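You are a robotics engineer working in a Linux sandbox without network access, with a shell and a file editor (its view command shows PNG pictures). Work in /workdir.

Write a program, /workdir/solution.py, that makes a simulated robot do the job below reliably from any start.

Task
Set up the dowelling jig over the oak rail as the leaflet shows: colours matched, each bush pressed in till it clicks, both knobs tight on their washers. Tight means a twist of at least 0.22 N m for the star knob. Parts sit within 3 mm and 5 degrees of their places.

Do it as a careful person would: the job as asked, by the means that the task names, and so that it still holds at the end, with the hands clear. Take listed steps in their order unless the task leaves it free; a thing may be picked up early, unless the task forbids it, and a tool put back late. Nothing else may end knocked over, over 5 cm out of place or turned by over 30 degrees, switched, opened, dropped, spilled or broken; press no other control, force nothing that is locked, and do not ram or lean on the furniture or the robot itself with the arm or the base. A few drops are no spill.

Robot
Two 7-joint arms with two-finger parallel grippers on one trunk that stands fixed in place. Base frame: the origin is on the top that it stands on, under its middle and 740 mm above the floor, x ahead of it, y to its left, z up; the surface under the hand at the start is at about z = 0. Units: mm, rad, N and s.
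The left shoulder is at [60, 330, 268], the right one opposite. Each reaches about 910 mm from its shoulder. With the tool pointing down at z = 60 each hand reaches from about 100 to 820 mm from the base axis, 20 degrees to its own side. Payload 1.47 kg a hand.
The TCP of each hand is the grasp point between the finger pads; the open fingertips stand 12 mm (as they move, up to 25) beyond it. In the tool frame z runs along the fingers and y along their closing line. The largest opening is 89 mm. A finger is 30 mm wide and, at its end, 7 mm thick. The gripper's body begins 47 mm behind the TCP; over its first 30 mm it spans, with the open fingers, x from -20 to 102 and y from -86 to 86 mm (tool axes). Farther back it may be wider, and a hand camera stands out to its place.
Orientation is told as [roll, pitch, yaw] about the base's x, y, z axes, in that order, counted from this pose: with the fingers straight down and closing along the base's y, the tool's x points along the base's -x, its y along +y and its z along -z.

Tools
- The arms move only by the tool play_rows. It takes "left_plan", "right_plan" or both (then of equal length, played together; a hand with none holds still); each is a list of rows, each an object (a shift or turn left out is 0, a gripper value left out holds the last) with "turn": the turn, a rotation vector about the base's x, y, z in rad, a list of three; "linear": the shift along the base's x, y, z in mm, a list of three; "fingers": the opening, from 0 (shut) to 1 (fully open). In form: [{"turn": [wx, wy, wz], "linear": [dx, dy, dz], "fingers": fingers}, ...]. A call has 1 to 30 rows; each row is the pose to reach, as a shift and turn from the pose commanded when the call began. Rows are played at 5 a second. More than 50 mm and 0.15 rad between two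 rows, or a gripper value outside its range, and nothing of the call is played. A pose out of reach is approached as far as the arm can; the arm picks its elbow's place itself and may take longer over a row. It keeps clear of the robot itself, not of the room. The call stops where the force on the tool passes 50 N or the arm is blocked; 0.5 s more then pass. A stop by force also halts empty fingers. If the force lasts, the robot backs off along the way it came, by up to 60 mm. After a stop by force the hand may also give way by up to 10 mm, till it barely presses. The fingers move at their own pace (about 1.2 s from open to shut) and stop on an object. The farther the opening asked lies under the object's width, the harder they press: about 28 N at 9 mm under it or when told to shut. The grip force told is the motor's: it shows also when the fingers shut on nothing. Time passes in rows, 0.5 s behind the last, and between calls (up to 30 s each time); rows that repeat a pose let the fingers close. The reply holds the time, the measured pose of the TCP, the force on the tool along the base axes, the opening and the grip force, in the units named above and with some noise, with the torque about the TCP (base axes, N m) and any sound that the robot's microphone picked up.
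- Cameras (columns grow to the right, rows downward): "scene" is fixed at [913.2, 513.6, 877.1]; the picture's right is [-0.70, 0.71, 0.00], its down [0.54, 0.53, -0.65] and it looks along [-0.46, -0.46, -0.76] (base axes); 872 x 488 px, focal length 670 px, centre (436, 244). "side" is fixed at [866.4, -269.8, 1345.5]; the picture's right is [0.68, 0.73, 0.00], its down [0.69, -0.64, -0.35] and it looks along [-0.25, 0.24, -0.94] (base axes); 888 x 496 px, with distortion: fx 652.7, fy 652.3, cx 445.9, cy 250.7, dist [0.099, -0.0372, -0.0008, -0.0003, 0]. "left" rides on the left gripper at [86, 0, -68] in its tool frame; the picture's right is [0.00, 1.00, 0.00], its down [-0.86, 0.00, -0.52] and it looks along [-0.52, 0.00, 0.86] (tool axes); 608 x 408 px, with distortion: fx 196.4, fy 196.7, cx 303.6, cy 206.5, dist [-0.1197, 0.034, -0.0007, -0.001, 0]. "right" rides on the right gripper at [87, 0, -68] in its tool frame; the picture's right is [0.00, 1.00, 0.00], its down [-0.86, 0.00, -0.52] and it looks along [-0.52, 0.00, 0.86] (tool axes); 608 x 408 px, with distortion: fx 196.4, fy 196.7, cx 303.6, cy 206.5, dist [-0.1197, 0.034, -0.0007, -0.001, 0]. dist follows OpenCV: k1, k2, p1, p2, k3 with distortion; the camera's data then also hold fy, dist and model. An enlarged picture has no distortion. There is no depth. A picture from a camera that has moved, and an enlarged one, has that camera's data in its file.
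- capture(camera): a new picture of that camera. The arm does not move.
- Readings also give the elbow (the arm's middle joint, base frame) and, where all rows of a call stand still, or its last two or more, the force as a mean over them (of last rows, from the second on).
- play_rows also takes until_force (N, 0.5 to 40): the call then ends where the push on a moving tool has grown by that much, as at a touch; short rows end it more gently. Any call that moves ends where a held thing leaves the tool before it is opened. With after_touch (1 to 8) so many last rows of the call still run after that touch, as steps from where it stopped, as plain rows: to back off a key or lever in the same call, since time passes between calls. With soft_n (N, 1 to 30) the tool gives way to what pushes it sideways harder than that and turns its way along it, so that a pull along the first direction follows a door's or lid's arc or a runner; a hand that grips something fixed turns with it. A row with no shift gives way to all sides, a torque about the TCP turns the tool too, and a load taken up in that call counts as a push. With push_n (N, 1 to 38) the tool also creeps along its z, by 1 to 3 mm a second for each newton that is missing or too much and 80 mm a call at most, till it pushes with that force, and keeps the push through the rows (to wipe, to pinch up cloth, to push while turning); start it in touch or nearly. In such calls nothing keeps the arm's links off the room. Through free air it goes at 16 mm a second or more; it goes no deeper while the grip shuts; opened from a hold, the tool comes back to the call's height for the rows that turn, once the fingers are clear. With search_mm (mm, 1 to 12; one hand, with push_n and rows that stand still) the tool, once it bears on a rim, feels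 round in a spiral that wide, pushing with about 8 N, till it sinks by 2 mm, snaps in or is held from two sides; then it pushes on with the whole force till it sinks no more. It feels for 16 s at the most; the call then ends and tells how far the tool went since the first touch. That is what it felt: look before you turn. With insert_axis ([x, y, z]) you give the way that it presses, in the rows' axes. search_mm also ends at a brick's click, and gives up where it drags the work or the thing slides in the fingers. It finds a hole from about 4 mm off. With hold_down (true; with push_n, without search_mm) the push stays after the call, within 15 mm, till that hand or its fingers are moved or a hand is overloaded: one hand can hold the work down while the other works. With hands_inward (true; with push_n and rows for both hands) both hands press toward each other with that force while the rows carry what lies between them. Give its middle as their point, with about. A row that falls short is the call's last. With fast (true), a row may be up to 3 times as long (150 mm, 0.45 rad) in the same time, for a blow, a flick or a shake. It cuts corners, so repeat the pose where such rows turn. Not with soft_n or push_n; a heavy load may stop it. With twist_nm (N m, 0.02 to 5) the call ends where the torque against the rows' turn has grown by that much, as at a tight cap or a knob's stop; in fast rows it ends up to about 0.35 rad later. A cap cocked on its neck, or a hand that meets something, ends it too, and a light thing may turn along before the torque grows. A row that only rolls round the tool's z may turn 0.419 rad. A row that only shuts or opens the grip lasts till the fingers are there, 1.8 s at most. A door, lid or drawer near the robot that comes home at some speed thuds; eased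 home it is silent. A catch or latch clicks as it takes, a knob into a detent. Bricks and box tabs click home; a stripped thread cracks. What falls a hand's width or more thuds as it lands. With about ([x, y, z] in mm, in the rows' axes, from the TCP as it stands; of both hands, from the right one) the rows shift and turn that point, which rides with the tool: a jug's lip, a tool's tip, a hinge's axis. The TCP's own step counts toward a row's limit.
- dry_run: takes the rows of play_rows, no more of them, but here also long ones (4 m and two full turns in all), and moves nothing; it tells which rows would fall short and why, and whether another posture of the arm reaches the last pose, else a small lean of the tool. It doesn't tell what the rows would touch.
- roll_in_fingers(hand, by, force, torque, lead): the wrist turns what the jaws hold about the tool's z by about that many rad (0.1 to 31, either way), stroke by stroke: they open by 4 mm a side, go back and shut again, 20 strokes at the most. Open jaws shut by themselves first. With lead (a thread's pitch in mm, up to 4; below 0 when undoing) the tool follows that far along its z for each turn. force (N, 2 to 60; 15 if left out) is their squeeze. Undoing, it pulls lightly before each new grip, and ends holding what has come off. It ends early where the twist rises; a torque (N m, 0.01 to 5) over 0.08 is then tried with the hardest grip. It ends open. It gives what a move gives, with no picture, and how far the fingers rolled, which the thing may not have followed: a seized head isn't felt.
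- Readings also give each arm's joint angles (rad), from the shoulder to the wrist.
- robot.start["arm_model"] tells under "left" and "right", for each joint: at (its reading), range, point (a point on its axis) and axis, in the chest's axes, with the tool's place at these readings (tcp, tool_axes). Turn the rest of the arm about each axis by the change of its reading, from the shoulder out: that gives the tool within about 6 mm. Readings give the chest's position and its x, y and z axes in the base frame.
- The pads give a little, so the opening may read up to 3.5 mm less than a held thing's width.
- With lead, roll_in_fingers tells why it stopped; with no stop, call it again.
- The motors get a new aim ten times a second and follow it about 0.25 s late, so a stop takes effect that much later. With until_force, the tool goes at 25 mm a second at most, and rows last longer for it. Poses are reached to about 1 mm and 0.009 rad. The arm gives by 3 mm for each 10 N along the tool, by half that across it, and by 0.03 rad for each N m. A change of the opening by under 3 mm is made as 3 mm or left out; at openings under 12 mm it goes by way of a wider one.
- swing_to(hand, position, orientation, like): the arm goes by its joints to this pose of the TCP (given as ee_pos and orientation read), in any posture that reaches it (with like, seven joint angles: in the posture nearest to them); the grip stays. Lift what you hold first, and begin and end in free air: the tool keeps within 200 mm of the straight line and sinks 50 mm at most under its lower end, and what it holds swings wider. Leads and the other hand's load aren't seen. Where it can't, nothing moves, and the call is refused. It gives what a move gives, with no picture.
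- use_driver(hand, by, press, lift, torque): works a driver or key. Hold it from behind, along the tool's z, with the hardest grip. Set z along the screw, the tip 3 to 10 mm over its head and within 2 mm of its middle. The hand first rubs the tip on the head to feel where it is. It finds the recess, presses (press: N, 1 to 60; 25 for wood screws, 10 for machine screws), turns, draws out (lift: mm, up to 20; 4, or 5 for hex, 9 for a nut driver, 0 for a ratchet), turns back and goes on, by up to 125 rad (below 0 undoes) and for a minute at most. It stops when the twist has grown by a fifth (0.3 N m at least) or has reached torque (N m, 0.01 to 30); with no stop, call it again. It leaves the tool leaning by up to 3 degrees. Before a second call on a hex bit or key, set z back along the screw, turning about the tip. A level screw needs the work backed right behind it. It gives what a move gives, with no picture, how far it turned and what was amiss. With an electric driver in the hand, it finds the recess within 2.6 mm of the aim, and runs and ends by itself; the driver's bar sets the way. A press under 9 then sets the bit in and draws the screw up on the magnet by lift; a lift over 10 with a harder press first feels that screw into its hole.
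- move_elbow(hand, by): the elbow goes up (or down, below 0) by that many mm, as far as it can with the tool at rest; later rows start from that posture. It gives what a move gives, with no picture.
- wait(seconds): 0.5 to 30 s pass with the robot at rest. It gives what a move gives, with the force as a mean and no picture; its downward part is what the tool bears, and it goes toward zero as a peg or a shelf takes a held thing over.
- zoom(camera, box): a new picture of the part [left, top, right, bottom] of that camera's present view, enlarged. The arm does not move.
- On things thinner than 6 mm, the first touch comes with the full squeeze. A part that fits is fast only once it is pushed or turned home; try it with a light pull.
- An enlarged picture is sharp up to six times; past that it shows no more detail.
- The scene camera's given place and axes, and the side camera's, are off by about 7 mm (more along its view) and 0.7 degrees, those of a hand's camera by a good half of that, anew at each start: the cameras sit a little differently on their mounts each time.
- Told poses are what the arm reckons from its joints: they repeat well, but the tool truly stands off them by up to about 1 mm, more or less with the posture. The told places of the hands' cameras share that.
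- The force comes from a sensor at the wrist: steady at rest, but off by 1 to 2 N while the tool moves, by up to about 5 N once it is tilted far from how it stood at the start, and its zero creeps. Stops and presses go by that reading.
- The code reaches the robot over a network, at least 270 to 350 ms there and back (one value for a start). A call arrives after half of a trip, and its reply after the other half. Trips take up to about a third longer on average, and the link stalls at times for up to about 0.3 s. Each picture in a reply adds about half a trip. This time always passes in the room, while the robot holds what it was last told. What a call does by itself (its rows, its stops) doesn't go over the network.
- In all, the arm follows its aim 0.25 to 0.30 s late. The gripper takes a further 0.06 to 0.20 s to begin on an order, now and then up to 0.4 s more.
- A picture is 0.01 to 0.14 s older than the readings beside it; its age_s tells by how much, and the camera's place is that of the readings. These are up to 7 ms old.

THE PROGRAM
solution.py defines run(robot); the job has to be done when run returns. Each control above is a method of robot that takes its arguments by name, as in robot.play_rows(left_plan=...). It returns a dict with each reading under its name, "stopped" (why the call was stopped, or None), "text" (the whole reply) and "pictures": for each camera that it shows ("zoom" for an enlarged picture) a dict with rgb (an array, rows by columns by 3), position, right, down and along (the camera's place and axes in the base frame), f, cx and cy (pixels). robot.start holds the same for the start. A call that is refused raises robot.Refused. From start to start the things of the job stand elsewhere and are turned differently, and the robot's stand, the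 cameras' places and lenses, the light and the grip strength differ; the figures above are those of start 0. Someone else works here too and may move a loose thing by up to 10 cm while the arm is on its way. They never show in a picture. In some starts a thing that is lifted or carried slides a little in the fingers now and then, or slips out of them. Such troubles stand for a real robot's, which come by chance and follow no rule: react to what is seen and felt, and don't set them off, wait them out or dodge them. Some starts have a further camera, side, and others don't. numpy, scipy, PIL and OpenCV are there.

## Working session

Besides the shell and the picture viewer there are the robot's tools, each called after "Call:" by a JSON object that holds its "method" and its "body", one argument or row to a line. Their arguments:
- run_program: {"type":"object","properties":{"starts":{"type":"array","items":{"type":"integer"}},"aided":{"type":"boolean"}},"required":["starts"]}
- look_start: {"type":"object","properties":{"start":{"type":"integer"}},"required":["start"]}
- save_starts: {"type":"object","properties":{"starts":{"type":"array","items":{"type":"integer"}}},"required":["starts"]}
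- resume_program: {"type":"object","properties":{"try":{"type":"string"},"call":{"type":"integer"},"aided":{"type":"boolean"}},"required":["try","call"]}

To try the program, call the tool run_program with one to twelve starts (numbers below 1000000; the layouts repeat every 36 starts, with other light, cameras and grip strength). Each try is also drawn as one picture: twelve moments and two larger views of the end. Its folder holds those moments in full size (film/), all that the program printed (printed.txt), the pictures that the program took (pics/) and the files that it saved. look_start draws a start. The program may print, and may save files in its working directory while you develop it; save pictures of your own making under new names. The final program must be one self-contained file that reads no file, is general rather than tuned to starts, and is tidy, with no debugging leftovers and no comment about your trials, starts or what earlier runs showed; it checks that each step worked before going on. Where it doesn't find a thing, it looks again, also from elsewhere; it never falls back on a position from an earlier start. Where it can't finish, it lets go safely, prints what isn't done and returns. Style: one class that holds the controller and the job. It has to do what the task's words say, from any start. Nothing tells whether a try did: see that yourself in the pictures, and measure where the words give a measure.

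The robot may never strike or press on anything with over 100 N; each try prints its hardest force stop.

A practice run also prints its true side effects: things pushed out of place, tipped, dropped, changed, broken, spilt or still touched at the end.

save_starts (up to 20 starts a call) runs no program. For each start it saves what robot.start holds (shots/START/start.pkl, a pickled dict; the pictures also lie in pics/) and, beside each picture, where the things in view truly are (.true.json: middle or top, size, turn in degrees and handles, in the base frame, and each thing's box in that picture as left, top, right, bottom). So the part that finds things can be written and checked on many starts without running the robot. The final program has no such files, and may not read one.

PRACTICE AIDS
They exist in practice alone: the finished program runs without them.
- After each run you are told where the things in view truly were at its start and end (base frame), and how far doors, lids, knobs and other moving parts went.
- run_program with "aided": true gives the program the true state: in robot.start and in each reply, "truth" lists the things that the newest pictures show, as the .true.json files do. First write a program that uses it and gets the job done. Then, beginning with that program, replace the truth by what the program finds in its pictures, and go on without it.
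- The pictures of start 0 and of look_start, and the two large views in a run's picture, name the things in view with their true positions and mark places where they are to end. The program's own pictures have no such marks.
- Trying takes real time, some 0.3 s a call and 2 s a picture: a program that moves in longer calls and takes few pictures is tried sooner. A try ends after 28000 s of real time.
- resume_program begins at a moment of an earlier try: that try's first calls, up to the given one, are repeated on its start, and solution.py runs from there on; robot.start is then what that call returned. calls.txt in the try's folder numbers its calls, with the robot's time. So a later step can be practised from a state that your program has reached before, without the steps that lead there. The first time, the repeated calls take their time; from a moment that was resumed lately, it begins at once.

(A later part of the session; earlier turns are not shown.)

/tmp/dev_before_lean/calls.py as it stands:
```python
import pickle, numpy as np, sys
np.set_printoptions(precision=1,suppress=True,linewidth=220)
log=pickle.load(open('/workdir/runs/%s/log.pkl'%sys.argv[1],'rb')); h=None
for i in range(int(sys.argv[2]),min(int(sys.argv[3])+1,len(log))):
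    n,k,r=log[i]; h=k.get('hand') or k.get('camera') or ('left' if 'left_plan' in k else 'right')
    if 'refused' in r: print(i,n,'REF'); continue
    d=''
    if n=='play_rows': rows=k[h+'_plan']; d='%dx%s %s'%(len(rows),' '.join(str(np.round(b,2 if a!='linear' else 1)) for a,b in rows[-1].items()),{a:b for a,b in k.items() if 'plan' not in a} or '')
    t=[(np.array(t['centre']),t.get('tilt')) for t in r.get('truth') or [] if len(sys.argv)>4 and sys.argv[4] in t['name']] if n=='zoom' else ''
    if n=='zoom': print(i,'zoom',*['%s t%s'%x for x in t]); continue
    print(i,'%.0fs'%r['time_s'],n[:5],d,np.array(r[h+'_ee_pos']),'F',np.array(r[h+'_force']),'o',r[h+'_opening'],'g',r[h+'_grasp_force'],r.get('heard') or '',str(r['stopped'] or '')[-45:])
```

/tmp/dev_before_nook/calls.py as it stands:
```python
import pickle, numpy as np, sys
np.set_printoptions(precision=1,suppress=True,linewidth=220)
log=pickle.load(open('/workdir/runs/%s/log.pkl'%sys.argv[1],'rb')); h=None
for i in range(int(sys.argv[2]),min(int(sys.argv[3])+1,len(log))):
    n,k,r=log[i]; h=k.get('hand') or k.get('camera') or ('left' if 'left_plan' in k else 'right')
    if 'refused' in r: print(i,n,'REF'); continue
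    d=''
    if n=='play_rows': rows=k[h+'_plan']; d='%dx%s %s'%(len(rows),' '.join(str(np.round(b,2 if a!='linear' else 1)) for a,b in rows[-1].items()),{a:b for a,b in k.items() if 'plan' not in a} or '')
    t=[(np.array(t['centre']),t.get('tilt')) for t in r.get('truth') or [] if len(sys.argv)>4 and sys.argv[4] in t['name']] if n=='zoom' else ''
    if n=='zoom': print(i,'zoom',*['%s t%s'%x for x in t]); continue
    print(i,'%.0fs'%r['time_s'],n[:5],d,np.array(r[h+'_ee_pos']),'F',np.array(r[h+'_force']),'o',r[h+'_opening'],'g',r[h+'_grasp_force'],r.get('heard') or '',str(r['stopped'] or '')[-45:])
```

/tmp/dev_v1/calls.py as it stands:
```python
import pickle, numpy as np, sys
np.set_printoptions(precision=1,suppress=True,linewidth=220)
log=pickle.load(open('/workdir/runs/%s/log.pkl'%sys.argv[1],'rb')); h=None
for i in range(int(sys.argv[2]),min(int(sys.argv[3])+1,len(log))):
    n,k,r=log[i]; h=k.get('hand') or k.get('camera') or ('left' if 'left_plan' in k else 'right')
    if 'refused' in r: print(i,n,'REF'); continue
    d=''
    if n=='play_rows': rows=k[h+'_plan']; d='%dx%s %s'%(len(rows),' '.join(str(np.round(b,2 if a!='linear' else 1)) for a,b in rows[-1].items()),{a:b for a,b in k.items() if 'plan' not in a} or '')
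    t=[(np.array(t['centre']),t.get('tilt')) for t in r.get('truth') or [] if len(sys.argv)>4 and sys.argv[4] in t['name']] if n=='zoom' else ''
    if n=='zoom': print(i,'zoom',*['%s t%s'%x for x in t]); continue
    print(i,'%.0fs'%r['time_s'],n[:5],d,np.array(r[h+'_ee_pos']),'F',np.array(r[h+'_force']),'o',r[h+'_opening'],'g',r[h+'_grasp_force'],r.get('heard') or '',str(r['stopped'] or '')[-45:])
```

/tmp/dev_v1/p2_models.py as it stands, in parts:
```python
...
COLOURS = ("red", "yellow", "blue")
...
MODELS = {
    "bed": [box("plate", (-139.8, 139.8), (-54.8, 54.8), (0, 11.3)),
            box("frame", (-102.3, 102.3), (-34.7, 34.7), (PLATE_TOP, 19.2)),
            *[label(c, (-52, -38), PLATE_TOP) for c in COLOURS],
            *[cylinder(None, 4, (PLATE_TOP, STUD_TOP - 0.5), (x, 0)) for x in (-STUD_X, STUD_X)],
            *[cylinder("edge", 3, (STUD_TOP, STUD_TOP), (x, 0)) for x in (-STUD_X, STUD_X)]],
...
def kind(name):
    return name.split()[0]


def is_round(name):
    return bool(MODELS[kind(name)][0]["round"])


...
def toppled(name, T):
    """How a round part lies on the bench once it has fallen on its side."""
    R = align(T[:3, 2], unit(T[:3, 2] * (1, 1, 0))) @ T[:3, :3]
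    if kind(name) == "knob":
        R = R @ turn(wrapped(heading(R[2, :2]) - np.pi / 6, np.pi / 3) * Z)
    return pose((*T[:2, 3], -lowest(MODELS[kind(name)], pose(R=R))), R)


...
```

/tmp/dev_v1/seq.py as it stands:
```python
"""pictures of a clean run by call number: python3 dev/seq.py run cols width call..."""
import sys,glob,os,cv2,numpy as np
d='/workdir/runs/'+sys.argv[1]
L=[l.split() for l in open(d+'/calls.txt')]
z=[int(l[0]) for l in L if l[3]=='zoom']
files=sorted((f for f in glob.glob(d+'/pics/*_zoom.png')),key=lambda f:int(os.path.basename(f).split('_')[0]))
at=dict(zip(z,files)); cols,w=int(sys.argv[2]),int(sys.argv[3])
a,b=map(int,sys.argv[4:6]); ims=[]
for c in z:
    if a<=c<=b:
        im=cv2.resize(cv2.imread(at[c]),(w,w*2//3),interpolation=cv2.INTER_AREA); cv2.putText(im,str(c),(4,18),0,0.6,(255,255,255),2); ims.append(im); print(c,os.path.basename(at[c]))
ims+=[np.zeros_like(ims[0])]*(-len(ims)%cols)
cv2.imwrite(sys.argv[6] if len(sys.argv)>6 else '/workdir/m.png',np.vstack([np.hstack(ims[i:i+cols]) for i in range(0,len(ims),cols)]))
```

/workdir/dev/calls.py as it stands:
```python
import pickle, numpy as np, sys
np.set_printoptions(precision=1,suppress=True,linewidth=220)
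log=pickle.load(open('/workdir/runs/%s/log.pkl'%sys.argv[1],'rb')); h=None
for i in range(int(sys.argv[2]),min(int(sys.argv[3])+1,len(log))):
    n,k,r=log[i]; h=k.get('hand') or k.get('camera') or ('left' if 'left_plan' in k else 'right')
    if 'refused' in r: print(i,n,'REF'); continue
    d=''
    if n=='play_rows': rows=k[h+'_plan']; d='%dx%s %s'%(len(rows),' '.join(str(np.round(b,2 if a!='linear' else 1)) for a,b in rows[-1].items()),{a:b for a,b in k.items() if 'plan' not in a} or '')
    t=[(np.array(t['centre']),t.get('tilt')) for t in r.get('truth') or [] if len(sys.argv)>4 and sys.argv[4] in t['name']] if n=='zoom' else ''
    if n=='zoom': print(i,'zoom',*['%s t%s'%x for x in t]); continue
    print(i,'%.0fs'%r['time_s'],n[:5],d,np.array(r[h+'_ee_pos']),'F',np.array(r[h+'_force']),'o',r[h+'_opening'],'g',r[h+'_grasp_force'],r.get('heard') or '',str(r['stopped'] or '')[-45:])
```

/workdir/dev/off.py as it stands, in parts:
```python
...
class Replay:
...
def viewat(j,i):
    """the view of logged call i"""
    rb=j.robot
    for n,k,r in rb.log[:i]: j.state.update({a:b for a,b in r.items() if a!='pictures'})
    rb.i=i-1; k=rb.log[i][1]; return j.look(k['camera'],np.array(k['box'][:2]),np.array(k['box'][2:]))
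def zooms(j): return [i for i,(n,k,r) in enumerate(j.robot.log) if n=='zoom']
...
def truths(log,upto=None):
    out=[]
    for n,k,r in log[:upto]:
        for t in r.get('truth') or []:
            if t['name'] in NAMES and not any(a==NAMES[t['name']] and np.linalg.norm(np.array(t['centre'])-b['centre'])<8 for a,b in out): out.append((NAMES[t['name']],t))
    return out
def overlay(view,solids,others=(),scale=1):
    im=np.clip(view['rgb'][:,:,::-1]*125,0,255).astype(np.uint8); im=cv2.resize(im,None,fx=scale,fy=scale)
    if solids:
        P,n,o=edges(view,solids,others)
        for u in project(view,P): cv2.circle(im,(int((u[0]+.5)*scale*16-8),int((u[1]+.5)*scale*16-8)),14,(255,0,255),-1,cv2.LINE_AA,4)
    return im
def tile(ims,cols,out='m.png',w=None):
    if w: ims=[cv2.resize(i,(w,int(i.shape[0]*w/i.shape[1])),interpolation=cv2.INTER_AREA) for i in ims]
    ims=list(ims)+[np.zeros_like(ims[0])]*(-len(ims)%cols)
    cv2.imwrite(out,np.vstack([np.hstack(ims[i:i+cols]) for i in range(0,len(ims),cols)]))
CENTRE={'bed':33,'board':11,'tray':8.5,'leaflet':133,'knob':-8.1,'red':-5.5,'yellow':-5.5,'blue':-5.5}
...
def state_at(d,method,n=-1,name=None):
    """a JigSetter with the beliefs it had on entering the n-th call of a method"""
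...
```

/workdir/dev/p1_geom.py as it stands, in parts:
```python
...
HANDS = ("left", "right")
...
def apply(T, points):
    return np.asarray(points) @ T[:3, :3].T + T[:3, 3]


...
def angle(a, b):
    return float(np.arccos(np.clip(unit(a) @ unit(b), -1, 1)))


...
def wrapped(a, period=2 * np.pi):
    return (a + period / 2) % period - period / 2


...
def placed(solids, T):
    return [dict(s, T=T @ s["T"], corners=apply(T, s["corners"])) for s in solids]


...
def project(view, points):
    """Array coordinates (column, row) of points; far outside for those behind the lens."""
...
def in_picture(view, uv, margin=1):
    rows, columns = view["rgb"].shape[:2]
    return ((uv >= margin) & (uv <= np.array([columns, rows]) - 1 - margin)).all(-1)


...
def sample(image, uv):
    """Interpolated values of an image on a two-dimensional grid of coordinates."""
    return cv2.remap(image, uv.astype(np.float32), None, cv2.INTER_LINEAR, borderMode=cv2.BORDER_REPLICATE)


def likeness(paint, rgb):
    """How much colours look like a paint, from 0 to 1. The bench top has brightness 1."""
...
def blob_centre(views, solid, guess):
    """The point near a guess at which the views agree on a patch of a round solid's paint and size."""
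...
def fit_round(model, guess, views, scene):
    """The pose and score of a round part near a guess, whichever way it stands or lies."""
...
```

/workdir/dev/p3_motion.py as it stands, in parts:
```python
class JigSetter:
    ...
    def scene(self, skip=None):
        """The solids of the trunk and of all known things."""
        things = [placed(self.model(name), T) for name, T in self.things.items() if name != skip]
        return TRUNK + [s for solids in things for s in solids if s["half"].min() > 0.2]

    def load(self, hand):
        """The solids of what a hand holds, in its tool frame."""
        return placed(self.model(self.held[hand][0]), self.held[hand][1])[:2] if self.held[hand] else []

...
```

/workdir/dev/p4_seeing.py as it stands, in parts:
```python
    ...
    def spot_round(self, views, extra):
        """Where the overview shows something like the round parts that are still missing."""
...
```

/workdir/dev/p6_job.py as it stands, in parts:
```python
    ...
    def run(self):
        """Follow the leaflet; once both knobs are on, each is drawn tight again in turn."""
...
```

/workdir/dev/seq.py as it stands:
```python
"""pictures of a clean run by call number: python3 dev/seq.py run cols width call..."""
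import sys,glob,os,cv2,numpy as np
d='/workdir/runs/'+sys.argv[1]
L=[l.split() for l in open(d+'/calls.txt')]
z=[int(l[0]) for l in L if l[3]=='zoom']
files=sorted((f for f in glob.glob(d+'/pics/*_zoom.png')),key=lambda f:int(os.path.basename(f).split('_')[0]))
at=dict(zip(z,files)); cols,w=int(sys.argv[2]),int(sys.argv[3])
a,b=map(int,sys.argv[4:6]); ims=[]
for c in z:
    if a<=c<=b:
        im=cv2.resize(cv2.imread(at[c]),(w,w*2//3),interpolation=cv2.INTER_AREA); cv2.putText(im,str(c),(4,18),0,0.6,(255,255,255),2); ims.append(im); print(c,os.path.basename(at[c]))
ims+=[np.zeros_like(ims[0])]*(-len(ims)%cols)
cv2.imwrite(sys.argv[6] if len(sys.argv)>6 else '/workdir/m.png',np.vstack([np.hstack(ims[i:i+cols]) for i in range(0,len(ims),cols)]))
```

View /workdir/m.png

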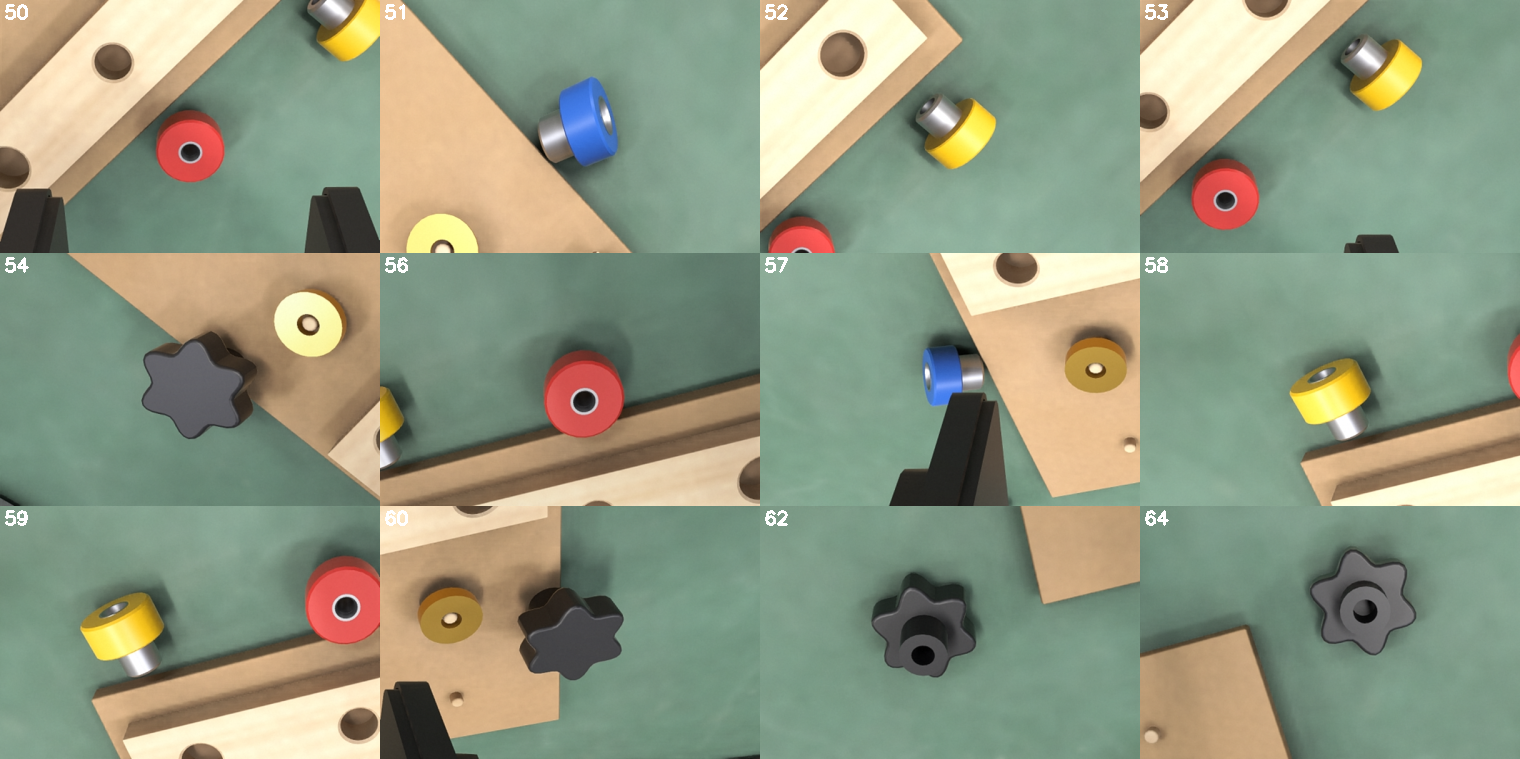

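View /workdir/m1.png

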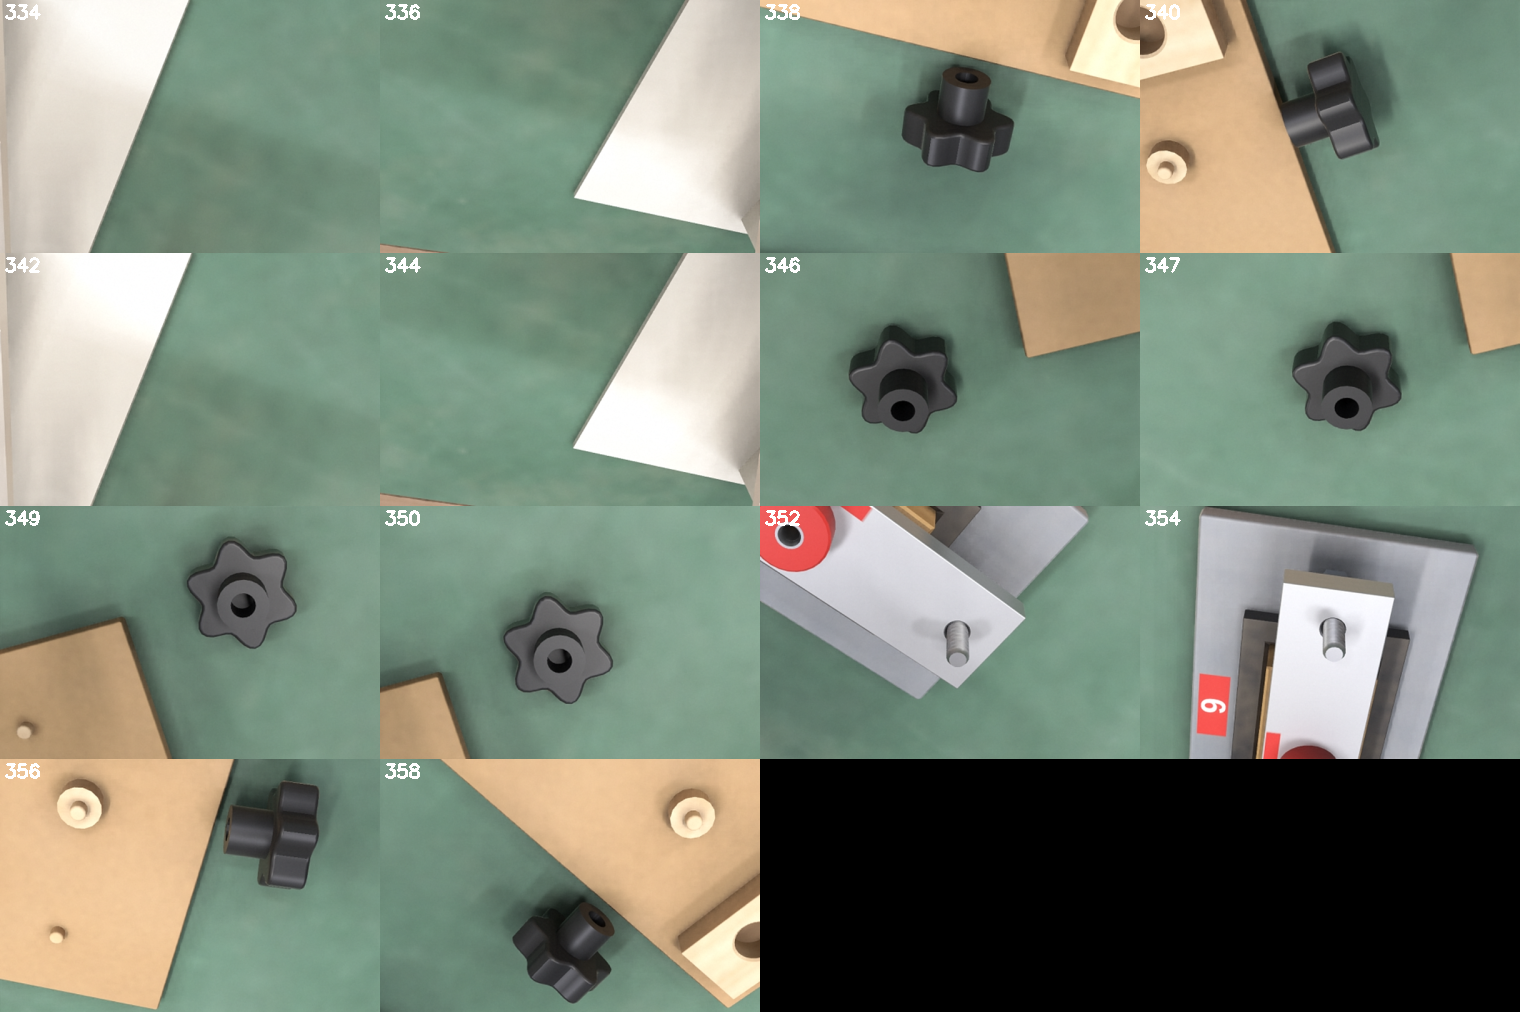

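```bash
cd /workdir && cat > /tmp/a.py <<'E'
exec(open('/workdir/dev/off.py').read())
d='runs/035_start116'
j=state_at(d,'survey',2)
print(j.snap['i'], {k:v[:3,3] for k,v in j.things.items()})
zs=[i for i in j.next_zooms if i<333]
views=[viewat(j,i) for i in zs]
print(len(views), j.lens['left']['gain'], j.lens['right']['gain'])
w=np.array([645,-437,20.]); ims=[]
for v in views:
    uv=project(v,w[None])[0]
    if in_picture(v,uv,5):
        far=np.linalg.norm(v['T'][:3,3]-w); r=int(60*v['f'][0]/far)
        crop=cv2.getRectSubPix(v['rgb'],(2*r,2*r),tuple(map(float,uv))); crop=cv2.resize(crop,(300,300))
        def col(p):
            c=sample(v['rgb'],project(v,p[None,None]))[0,0]; l=np.log(c+.04); wa=l[0]-l[1]; ye=(l[0]+l[1])/2-l[2]
            return 'rgb %s warm %.2f yel %.2f y-w %.2f brass %.2f'%(c,wa,ye,ye-wa,likeness('brass',c))
        print(v['hand'],'far',far,'steep',(v['T'][2,3]-20)/far)
        print('  washer',col(w+(8,0,3))); print('  board ',col(np.array([625,-415,9.])))
        ims.append(np.vstack([np.clip(crop[:,:,::-1]*125,0,255).astype(np.uint8),cv2.cvtColor((likeness('brass',crop)*255).astype(np.uint8),cv2.COLOR_GRAY2BGR)]))
tile(ims,len(ims))
E
python3 /tmp/a.py
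```

```text
310 {'bed': array([ 403.08, -240.46,   -0.  ]), 'leaflet': array([666.2 , -94.34,   3.86]), 'board': array([ 616.29, -402.72,    0.87]), 'tray': array([193.78,  38.82,  -0.51]), 'knob 1': array([ 777.72, -440.65,    6.57]), 'knob 2': array([ 559.78, -331.02,   29.95])}
16 [0.01 0.01 0.01] [0.01 0.01 0.01]
left far 871.5945284311277 steep 0.5329353649062809
  washer rgb [1.24 1.04 0.58] warm 0.17 yel 0.64 y-w 0.47 brass 0.52
  board  rgb [1.5  1.26 0.97] warm 0.17 yel 0.34 y-w 0.17 brass 0.00
left far 879.9833387848148 steep 0.5280709914651863
  washer rgb [0.99 0.79 0.37] warm 0.22 yel 0.82 y-w 0.60 brass 1.00
  board  rgb [1.56 1.32 1.02] warm 0.16 yel 0.33 y-w 0.17 brass 0.00
left far 880.0021612151523 steep 0.5280596647031824
  washer rgb [1.   0.79 0.36] warm 0.22 yel 0.84 y-w 0.62 brass 1.00
  board  rgb [1.58 1.33 1.02] warm 0.17 yel 0.34 y-w 0.17 brass 0.00
right far 696.4433654069571 steep 0.6592097857327487
  washer rgb [1.16 0.99 0.54] warm 0.16 yel 0.66 y-w 0.51 brass 0.74
  board  rgb [1.37 1.18 0.9 ] warm 0.15 yel 0.33 y-w 0.19 brass 0.00
right far 506.8770689185933 steep 0.905937774679785
  washer rgb [1.52 1.58 1.34] warm -0.04 yel 0.14 y-w 0.19 brass 0.00
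  board  rgb [1.25 1.08 0.81] warm 0.15 yel 0.35 y-w 0.20 brass 0.00
right far 506.9665393678666 steep 0.9057802008379031
  washer rgb [1.52 1.59 1.33] warm -0.04 yel 0.16 y-w 0.20 brass 0.00
  board  rgb [1.23 1.05 0.79] warm 0.15 yel 0.35 y-w 0.20 brass 0.00
```

View /workdir/m.png

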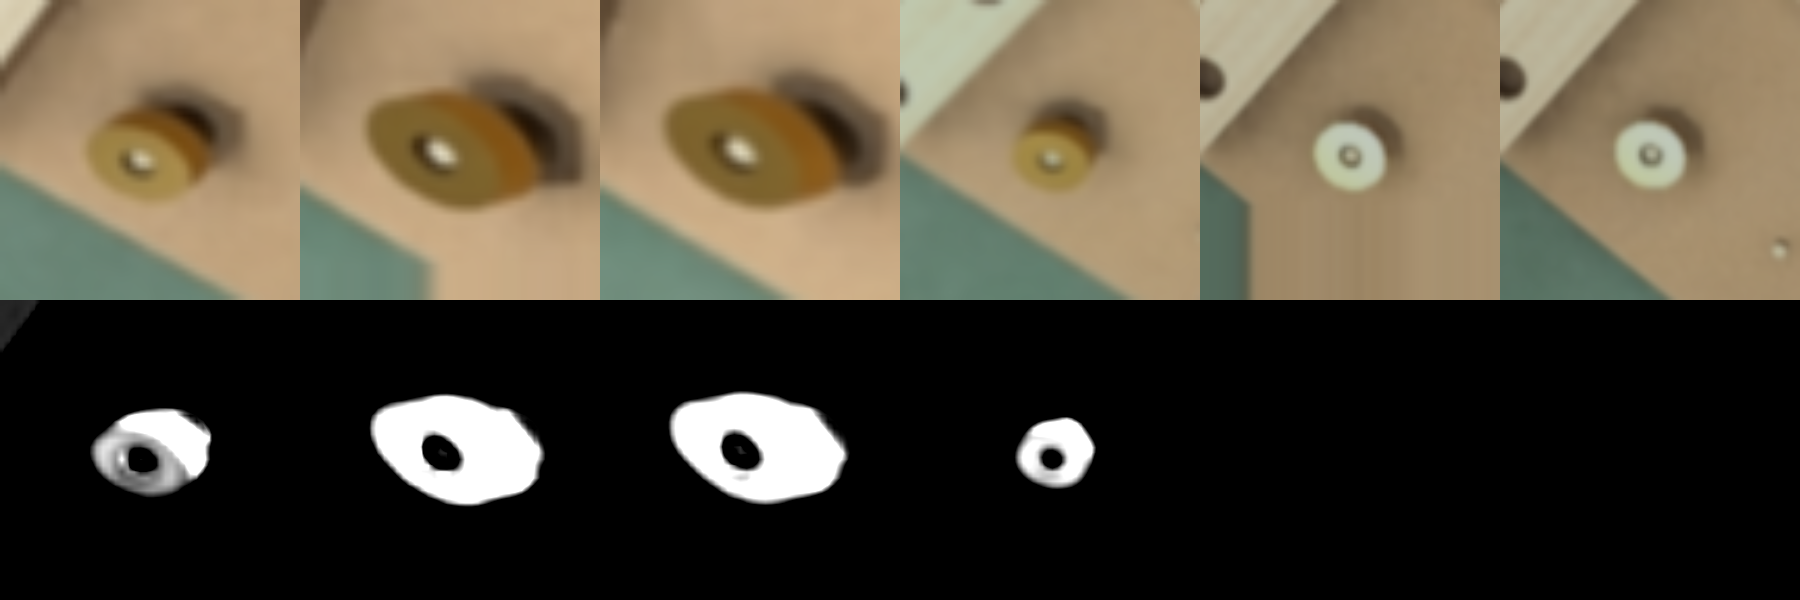

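```bash
cd /workdir && ls dev runs | tr '\n' ' '; cat > /tmp/b.py <<'E'
import glob,cv2,numpy as np,os,re
out={}
for d in sorted(glob.glob('/workdir/runs/*'))+sorted(glob.glob('/workdir/shots/*')):
    m=re.search(r'(\d+)$',d); s=int(m.group(1))
    if s in out: continue
    r=[]
    for h in('left','right'):
        f=glob.glob(d+f'/pics/000_{h}.png')
        if not f: break
        rgb=cv2.imread(f[0])[:,:,::-1].reshape(-1,3).astype(np.float32)
        g=(rgb[:,1]>1.12*rgb[:,0])&(rgb[:,1]>1.05*rgb[:,2])&(rgb[:,1]>40)
        r.append(255/np.median(rgb[g],0)[1])
    if len(r)==2: out[s]=r
print(' '.join('%d:%.2f/%.2f'%(s,*r) for s,r in sorted(out.items(),key=lambda x:min(x[1]))))
E
python3 /tmp/b.py; python3 dev/calls.py 035_start116 255 290 | cut -c1-170; python3 dev/seq.py 035_start116 4 380 261 290 m.png >/dev/null
```

```text
dev: cal005.pkl calls.py carve.py drop.py exp1.py fingerfit.py mc.py meas1.py meas2.py meas3.py off.py ov1.py p1_geom.py p2_models.py p3_motion.py p4_seeing.py p5_planning.py p6_job.py p9_run.py rec.py resume.py seq.py sub.py t_kin.py util.py x1.py x2.py x3.py x4.py x5.py x6.py x7.py x8.py x9.py x_survey.py  runs: 002_start0 004_start0 005_start0 006_start0 006_start1 006_start2 006_start3 006_start4 006_start6 007_start0 007_start1 007_start14 007_start17 007_start18 007_start19 007_start2 007_start23 007_start4 007_start6 007_start7 007_start8 008_start0 008_start23 008_start4 008_start7 008_start8 009_start15 009_start20 010_start15 010_start20 011_start15 012_start15 013_start15 013_start20 014_start12 014_start15 015_start10 015_start12 015_start15 015_start3 016_start0 016_start10 016_start17 016_start21 016_start23 016_start4 017_start10 018_start10 018_start18 018_start9 019_start18 020_start18 021_start40 021_start43 021_start44 021_start45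 021_start46 021_start53 021_start54 021_start57 022_start37 022_start38 022_start47 022_start50 022_start55 022_start58 022_start60 022_start89 023_start26 023_start27 023_start28 023_start29 023_start30 024_start30 025_start30 027_start30 028_start27 028_start28 028_start30 028_start48 029_start27 030_start31 030_start32 030_start33 030_start34 030_start35 031_start34 031_start43 031_start53 031_start70 032_start34 033_start72 033_start75 033_start78 033_start82 033_start85 034_start87 034_start88 034_start92 034_start95 034_start97 035_start109 035_start115 035_start116 035_start117 035_start120 035_start122 035_start126 035_start138 88:1.43/1.63 7:1.96/1.56 78:1.59/1.72 32:1.73/1.60 116:2.18/1.60 75:1.62/1.89 72:1.68/1.67 38:1.68/1.85 35:1.70/2.18 70:2.20/1.70 1:2.24/1.72 43:1.72/1.82 37:1.99/1.72 87:1.73/2.09 126:1.73/1.92 9:1.75/1.82 44:2.04/1.75 46:2.09/1.75 47:1.75/1.78 60:1.82/1.76 95:2.16/1.76 6:2.14/1.78 97:1.78/1.90 109:1.80/1.78 25:1.78/1.90 55:2.18/1.80 115:1.96/1.80 50:1.99/1.81 28:1.81/2.07 31:2.04/1.82 85:1.82/2.14 0:1.83/1.83 3:1.83/2.01 13:1.83/1.95 8:1.88/1.85 12:2.34/1.85 10:2.11/1.86 82:1.86/2.12 120:2.12/1.86 45:1.95/1.88 14:1.95/1.89 53:2.11/1.89 26:1.92/1.89 30:1.89/2.01 48:1.92/1.98 33:2.02/1.92 24:1.98/1.92 138:1.95/1.93 2:1.95/1.96 40:2.06/1.95 15:1.96/2.14 117:2.20/1.98 17:2.22/1.99 89:1.99/2.04 27:2.01/2.12 57:2.04/2.02 54:2.04/2.04 29:2.18/2.06 34:2.16/2.06 21:2.14/2.07 58:2.09/2.11 11:2.09/2.12 4:2.16/2.12 23:2.38/2.14 92:2.41/2.16 22:2.18/3.00 18:2.20/2.41 122:2.24/2.32 20:2.30/2.28 19:2.55/2.30 16:2.36/2.30
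255 zoom
256 498s swing  [ 560.6 -430.3  399.9] F [ 0.4  0.1 -0.1] o 49.9 g 0.0  
257 zoom
258 zoom
259 zoom
260 zoom
261 514s swing  [ 574.7 -337.4  187.2] F [0.1 0.1 0. ] o 49.9 g 0.0  
262 zoom
263 zoom
264 520s swing  [ 590.6 -317.6  183.1] F [0.2 0.  0. ] o 49.9 g 0.0  
265 zoom
266 zoom
267 525s swing  [ 747.3 -442.5  199. ] F [0.4 0.1 0.3] o 49.9 g 0.1  
268 zoom
269 530s swing  [ 725.5 -456.9  194.4] F [0.5 0.1 0. ] o 49.9 g 0.0  
270 zoom
271 554s play_ 1x0.44  [ 725.5 -456.7  195. ] F [0.5 0.  0.1] o 38.8 g 0.0  
272 557s swing  [ 583.3 -368.2  104.9] F [ 0.3 -0.1  0.6] o 38.8 g 0.0  
273 zoom
274 560s play_ 3x[ -1.8   3.4 -35. ] [-0.  0.  0.] {'until_force': 10} [ 581.4 -364.4   70. ] F [0.5 0.1 0.7] o 38.8 g 0.1  
275 562s play_ 9x[  0.1  -0.4 -35.1] [0. 0. 0.] {'until_force': 6} [ 581.5 -365.6   34.4] F [0.5 0.  0.4] o 38.8 g 0.0  
276 564s play_ 1x0.0  [ 582.1 -364.7   35.3] F [0.7 0.4 1.7] o 25.7 g 27.5  
277 566s play_ 9x[ 0.  0. 70.] [0. 0. 0.]  [ 581.4 -365.2  104.7] F [0.3 0.1 0. ] o 25.7 g 27.7  
278 zoom
279 571s swing  [ 524.2 -593.1   96.4] F [0.4 0.  0. ] o 25.7 g 28.0  
280 574s play_ 5x[ -0.3  -0.7 -49.9] [-0. -0.  0.] {'until_force': 8} [ 524.1 -594.2   47.1] F [0.  0.2 0.1] o 25.7 g 28.3  
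281 577s play_ 8x[ -0.2   0.4 -28.6] [-0. -0.  0.] {'until_force': 3} [ 523.6 -594.    24.9] F [0.3 0.3 0.7] o 25.7 g 27.9   the row's line, as far along as the tool got
282 578s play_ 1x0.38  [ 523.6 -594.2   24.8] F [0.3 0.  0.2] o 33.5 g 0.1  
283 581s play_ 9x[ 0.  0. 70.] [0. 0. 0.]  [ 523.6 -593.9   95.2] F [ 0.1 -0.2 -0.1] o 33.5 g 0.1  
284 583s swing  [ 521.  -622.8  142. ] F [-0.2 -0.1  0.3] o 33.5 g 0.1  
285 zoom
286 587s swing  [ 540.8 -596.8  142. ] F [ 0.3 -0.1  0. ] o 33.5 g 0.1  
287 zoom
288 605s play_ 1x0.44  [ 540.9 -597.   142.5] F [0.4 0.  0. ] o 38.4 g 0.0  
289 607s swing  [ 523.8 -604.9   94.5] F [0.3 0.2 0. ] o 38.4 g 0.0  
290 zoom
```

View /workdir/m.png

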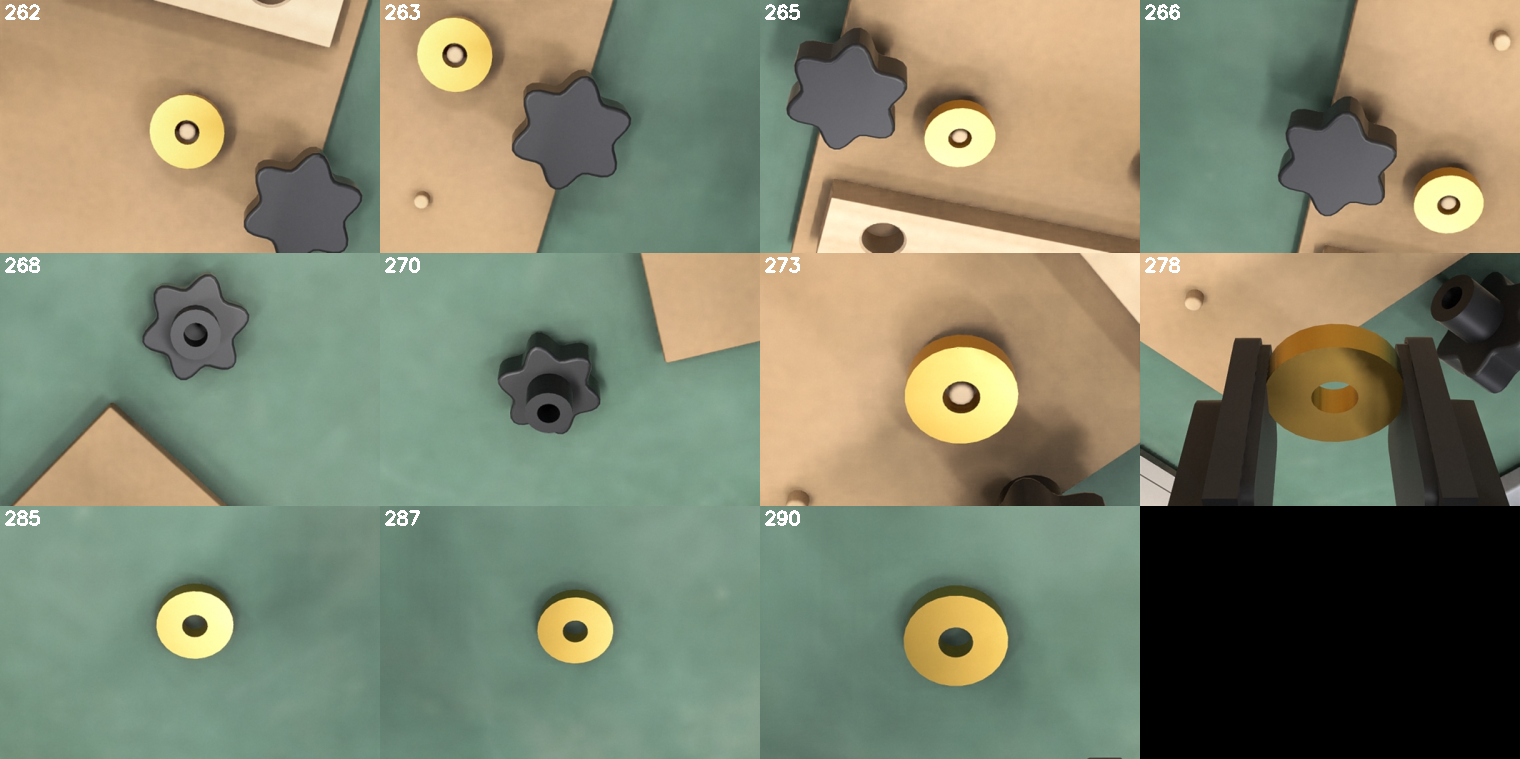

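```bash
cd /workdir
cat > /tmp/a.py <<'E'
exec(open('/workdir/dev/off.py').read())
d='runs/035_start116'
sn=pickle.load(open(d+'/snaps.pkl','rb'))
print([(s['method'],s['i']) for s in sn if 230<s['i']<280])
j=state_at(d,'survey',2); j.things={k:v for k,v in j.things.items() if not is_round(k)}
views=[viewat(j,i) for i in (262,265)]
tr=truths(j.robot.log,270); print([(n,t['centre'],t.get('tilt')) for n,t in tr if n in('washer','knob')])
m=MODELS['washer']; scene=j.scene(); ims=[]
for g in ([584,-368,4.],[584,-368,16.],[588,-368,28.],[580,-372,4.]):
    g=np.array(g); c=blob_centre(views,m[0],g)
    T,s=fit_round(m,g,views,scene); print(g,c,T[:3,3],np.degrees(angle(T[:3,2],Z)),s)
    ims+=[overlay(v,placed(m,T)) for v in views]
tile(ims,4,w=400)
E
python3 /tmp/a.py
```

```text
[('examine', 233), ('travel', 233), ('route', 233), ('travel', 235), ('route', 235), ('install', 237), ('back_off', 237), ('survey', 238), ('travel', 239), ('route', 239), ('route', 240), ('travel', 245), ('route', 245), ('travel', 250), ('route', 250), ('route', 251), ('travel', 256), ('route', 256), ('travel', 261), ('route', 261), ('travel', 264), ('route', 264), ('travel', 267), ('route', 267), ('travel', 269), ('route', 269), ('install', 271), ('plan', 271), ('pick', 271), ('travel', 272), ('route', 272), ('glance', 273), ('lower', 275), ('measure_held', 278), ('lay_aside', 279), ('travel', 279), ('route', 279)]
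[('washer', [581.0, -373.0, 20.0], 0), ('washer', [645.0, -437.0, 20.0], 0), ('knob', [559.0, -332.0, 24.0], 0), ('knob', [777.0, -441.0, 15.0], 180)]
[ 584. -368.    4.] [ 581.  -369.5    4.5] [ 583.28 -371.57   10.83] 36.159295648330215 0.5283640218284055
[ 584. -368.   16.] [ 581.  -369.5    6. ] [ 583.32 -371.58   10.84] 36.315540012118745 0.5291317018434183
[ 588. -368.   28.] [ 582.  -369.5    9. ] [ 583.31 -371.57   10.75] 36.746964311027014 0.5108914645071297
[ 580. -372.    4.] [ 581.5 -370.5    3. ] [ 583.2  -371.44   10.34] 37.74321969228147 0.4386577669530705
```

View /workdir/m.png

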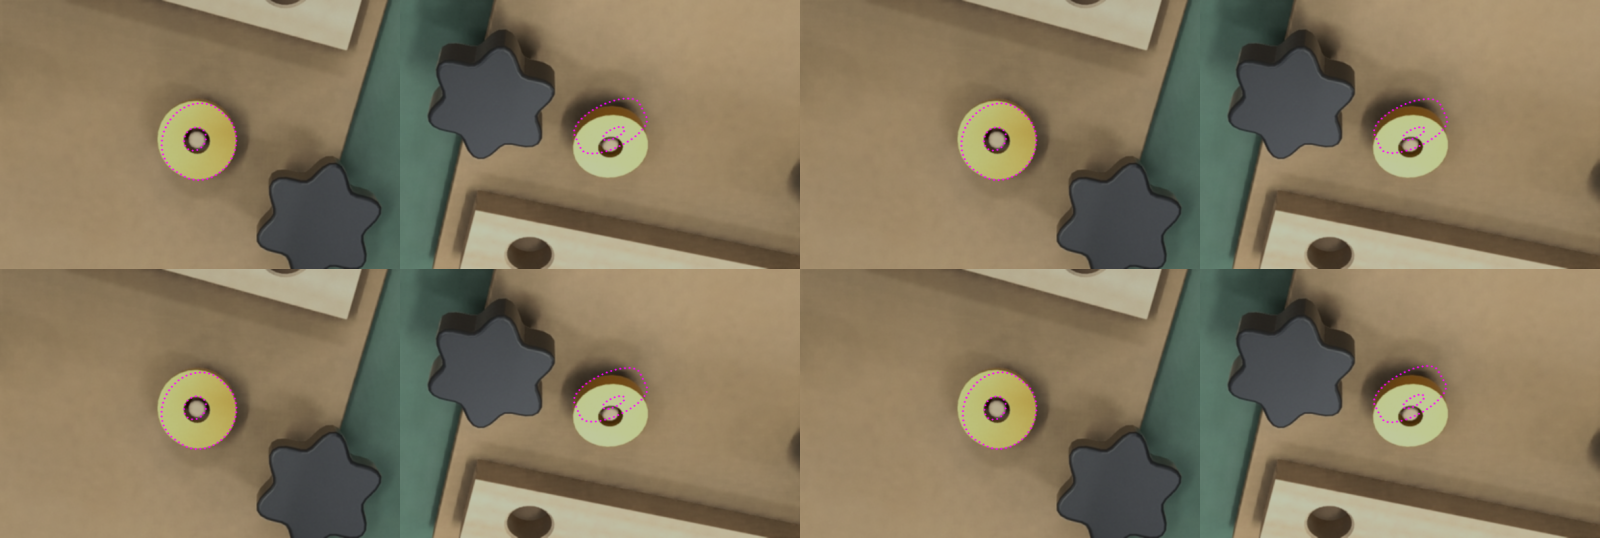

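```bash
cd /workdir && cat > dev/reg.py <<'E'
"""offline regression of the survey's round parts: python3 dev/reg.py CEILING(0=as is) run..."""
exec(open('/workdir/dev/off.py').read())
CEIL=float(sys.argv[1]); SCALE={}
_w=withrgb
def withrgb(r,hand=None):
    r=_w(r)
    for c,p in r['pictures'].items():
        s=SCALE.get(hand or c,1)
        if s!=1: p['rgb']=np.clip(p['rgb']*s,0,255).astype(np.uint8)
    return r
def call_(s,name):
    def call(**k):
        s.i+=1; n,kk,r=s.log[s.i]; assert n==name
        return withrgb(r,k.get('camera'))
    return call
Replay.__getattr__=call_
def one(d):
    SCALE.clear(); j=state_at(d,'install',0)
    ceil={h:255*j.lens[h]['gain'][1] for h in HANDS}
    if CEIL:
        SCALE.update({h:ceil[h]/CEIL for h in HANDS}); j=state_at(d,'install',0)
    log=j.robot.log; end=j.snap['i']; tr=truths(log,end)
    known={k:v for k,v in j.things.items() if is_round(k)}
    parts=[(n,np.array(t['centre']),t.get('tilt') or 0) for n,t in tr if n in('washer','knob',*COLOURS)]
    if not parts: parts=[(kind(k),apply(T,CENTRE.get(kind(k),0)*Z),np.degrees(angle(T[:3,2],Z))) for k,T in known.items()]
    j.things={k:v for k,v in j.things.items() if not is_round(k)}
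    zs=[i for i in zooms(j) if i<end]
    size=lambda i:(log[i][1]['box'][2]-log[i][1]['box'][0])/j.lens[log[i][1]['camera']]['size'][0]
    wide=[i for i in zs[:24] if abs(size(i)-.5)<.01]; wide=[i for i in wide if i<min([q for q in zs if q not in wide])]
    views=[dict(viewat(j,i),doubt=.8) for i in wide]
    spots=j.spot_round(views,0); more=j.spot_round(views,2); del views
    close=[(i,viewat(j,i)) for i in zs if i not in wide and size(i)<.4]
    out=[]
    for n,c,tilt in parts:
        near=lambda S:min(((np.linalg.norm((p-c)[:2]),tuple(p)) for k,p in S if n in k),default=(999,None))
        e,p=near(spots); tag=''
        if e>16: e,p=near(more); tag='2nd ' if e<=16 else 'MISSED '
        if e>16: p=c+(3,-3,-4)
        if n!='washer' and not os.environ.get('ALL'):
            if tag: out.append(n+' '+tag)
            continue
        cand=sorted(((np.linalg.norm(project(v,c[None])[0]/v['rgb'].shape[1::-1]-.5),i,v) for i,v in close if in_picture(v,project(v,c[None])[0],25)),key=lambda x:x[0])
        pair=[]
        for _,i,v in cand:
            if all(np.linalg.norm(v['T'][:3,3]-u['T'][:3,3])>30 for u in pair) and len(pair)<2: pair.append(v)
        if len(pair)<2: out.append(n+' '+tag+'nopair'); continue
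        kinds=['yellow','washer'] if n in('yellow','washer') else [n]
        T,s,k=max(((*fit_round(MODELS[k],np.array(p),pair,j.scene()),k) for k in kinds),key=lambda f:f[1])
        er=np.linalg.norm(apply(T,CENTRE.get(k,0)*Z)-c); dt=np.degrees(angle(T[:3,2],Z))-tilt
        if n=='washer': dt=wrapped(dt,180)
        bad=er>4 or abs(dt)>9 or k!=n or s<.5
        out.append('%s%s%.2f'%(n[0],tag,s)+(' BAD(%s e%.0f t%.0f)'%(k,er,dt) if bad else ''))
    return '%s %.2f/%.2f '%(d[5:].replace('_start','_'),*ceil.values())+' '.join(out)
for d in sys.argv[2:]:
    try: print(one(d),flush=True)
    except Exception as e: print(d,'ERR',repr(e)[:80],flush=True)
E
ls runs/*/snaps.pkl | cut -d/ -f2 | tr '\n' ' '; nproc; time python3 dev/reg.py 0 runs/035_start116 runs/035_start126
```

```text
009_start15 009_start20 010_start15 010_start20 011_start15 012_start15 013_start15 013_start20 014_start12 014_start15 015_start10 015_start12 015_start15 015_start3 016_start0 016_start10 016_start17 016_start21 016_start23 016_start4 017_start10 018_start10 018_start18 018_start9 019_start18 020_start18 021_start40 021_start43 021_start44 021_start45 021_start46 021_start53 021_start54 021_start57 022_start37 022_start38 022_start47 022_start50 022_start55 022_start58 022_start60 022_start89 024_start30 025_start30 027_start30 028_start27 028_start28 028_start30 028_start48 029_start27 031_start34 031_start43 031_start53 031_start70 035_start109 035_start115 035_start116 035_start117 035_start120 035_start122 035_start126 035_start138 2
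035_116 2.18/1.60 wMISSED 0.89 wMISSED 0.97
035_126 1.73/1.92 w0.70 w0.88
real	0m11.945s
user	0m11.760s
sys	0m0.249s
```

```bash
cd /workdir && R="runs/021_start4[03456] runs/021_start5[347] runs/022_start{37,38,47,50,55,58,60,89} runs/028_start{27,28,30,48} runs/031_start{34,70} runs/035_start*"; R=$(eval echo $R); echo $R > /tmp/R; (python3 dev/reg.py 0 $R > /tmp/base0.txt &  python3 dev/reg.py 1.45 $R > /tmp/base145.txt; wait); paste -d'|' <(cut -c1-75 /tmp/base0.txt) <(cut -d' ' -f3- /tmp/base145.txt | cut -c1-80)
```

```text
021_40 2.06/1.95 w0.90 w0.94|w0.81 w0.95
021_43 1.72/1.82 w0.51 w0.94|w0.24 BAD(washer e2 t5) w0.94
021_44 2.04/1.75 w0.90 w0.96|w0.79 wMISSED 0.96
021_45 1.95/1.88 w0.88 w0.97|w0.59 wMISSED 0.97
021_46 2.09/1.75 w0.81 w0.90|w2nd 0.60 BAD(washer e6 t35) w0.56
021_53 2.11/1.89 w0.88 w0.84|w0.55 wMISSED 0.85
021_54 2.04/2.04 w0.93 w0.94|w0.00 BAD(yellow e8 t80) w0.91
021_57 2.04/2.02 w0.93 w0.95|w0.92 w0.95
022_37 1.99/1.72 w0.85 wMISSED 0.97|wMISSED 0.73 wMISSED 0.90
022_38 1.68/1.85 w0.79 w0.91|w0.70 w0.91
022_47 1.75/1.78 w0.88 w0.86|w0.90 wMISSED 0.87
022_50 1.99/1.81 w0.90 w0.90|w0.41 BAD(washer e8 t55) w0.65
022_55 2.18/1.80 w0.82 w0.93|w0.82 wMISSED 0.77
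022_58 2.09/2.11 w0.94 w0.98|wMISSED 0.54 wMISSED 0.82
022_60 1.82/1.76 w0.89 w0.92|w0.57 wMISSED 0.92
022_89 1.99/2.04 w0.88 w0.70 BAD(washer e9 t-5)|w0.90 wMISSED 0.85
028_27 2.01/2.12 w0.93 w0.93|w0.65 wMISSED 0.93
028_28 1.81/2.07 w0.92 w0.94|w0.71 w2nd 0.94
028_30 1.89/2.01 w0.81 w0.90|w0.63 wMISSED 0.90
028_48 1.92/1.98 w0.94 w0.94|w0.94 wMISSED 0.95
031_34 2.16/2.06 w0.95 w0.91|w0.64 wMISSED 0.91
031_70 2.20/1.70 w0.85 w0.90|w0.79 wMISSED 0.90
035_109 1.80/1.78 w0.92 w0.96|wMISSED 0.79 wMISSED 0.97
035_115 1.96/1.80 w0.86 w0.94|w0.38 BAD(washer e8 t40) w0.53 BAD(washer e12 t-4)
035_116 2.18/1.60 wMISSED 0.89 wMISSED 0.97|wMISSED 0.90 wMISSED 0.97 knob 2nd 
035_117 2.20/1.98 w0.92 w0.96|w0.66 w0.96
035_120 2.12/1.86 w0.93 w0.94|w0.94 w0.95
035_122 2.24/2.32 w0.93 w0.93|w0.58 BAD(washer e6 t41) w0.66
035_126 1.73/1.92 w0.70 w0.88|w2nd 0.26 BAD(washer e9 t65) w0.86
035_138 1.95/1.93 w0.93 w0.86|w0.92 w0.21 BAD(washer e12 t-2)
```

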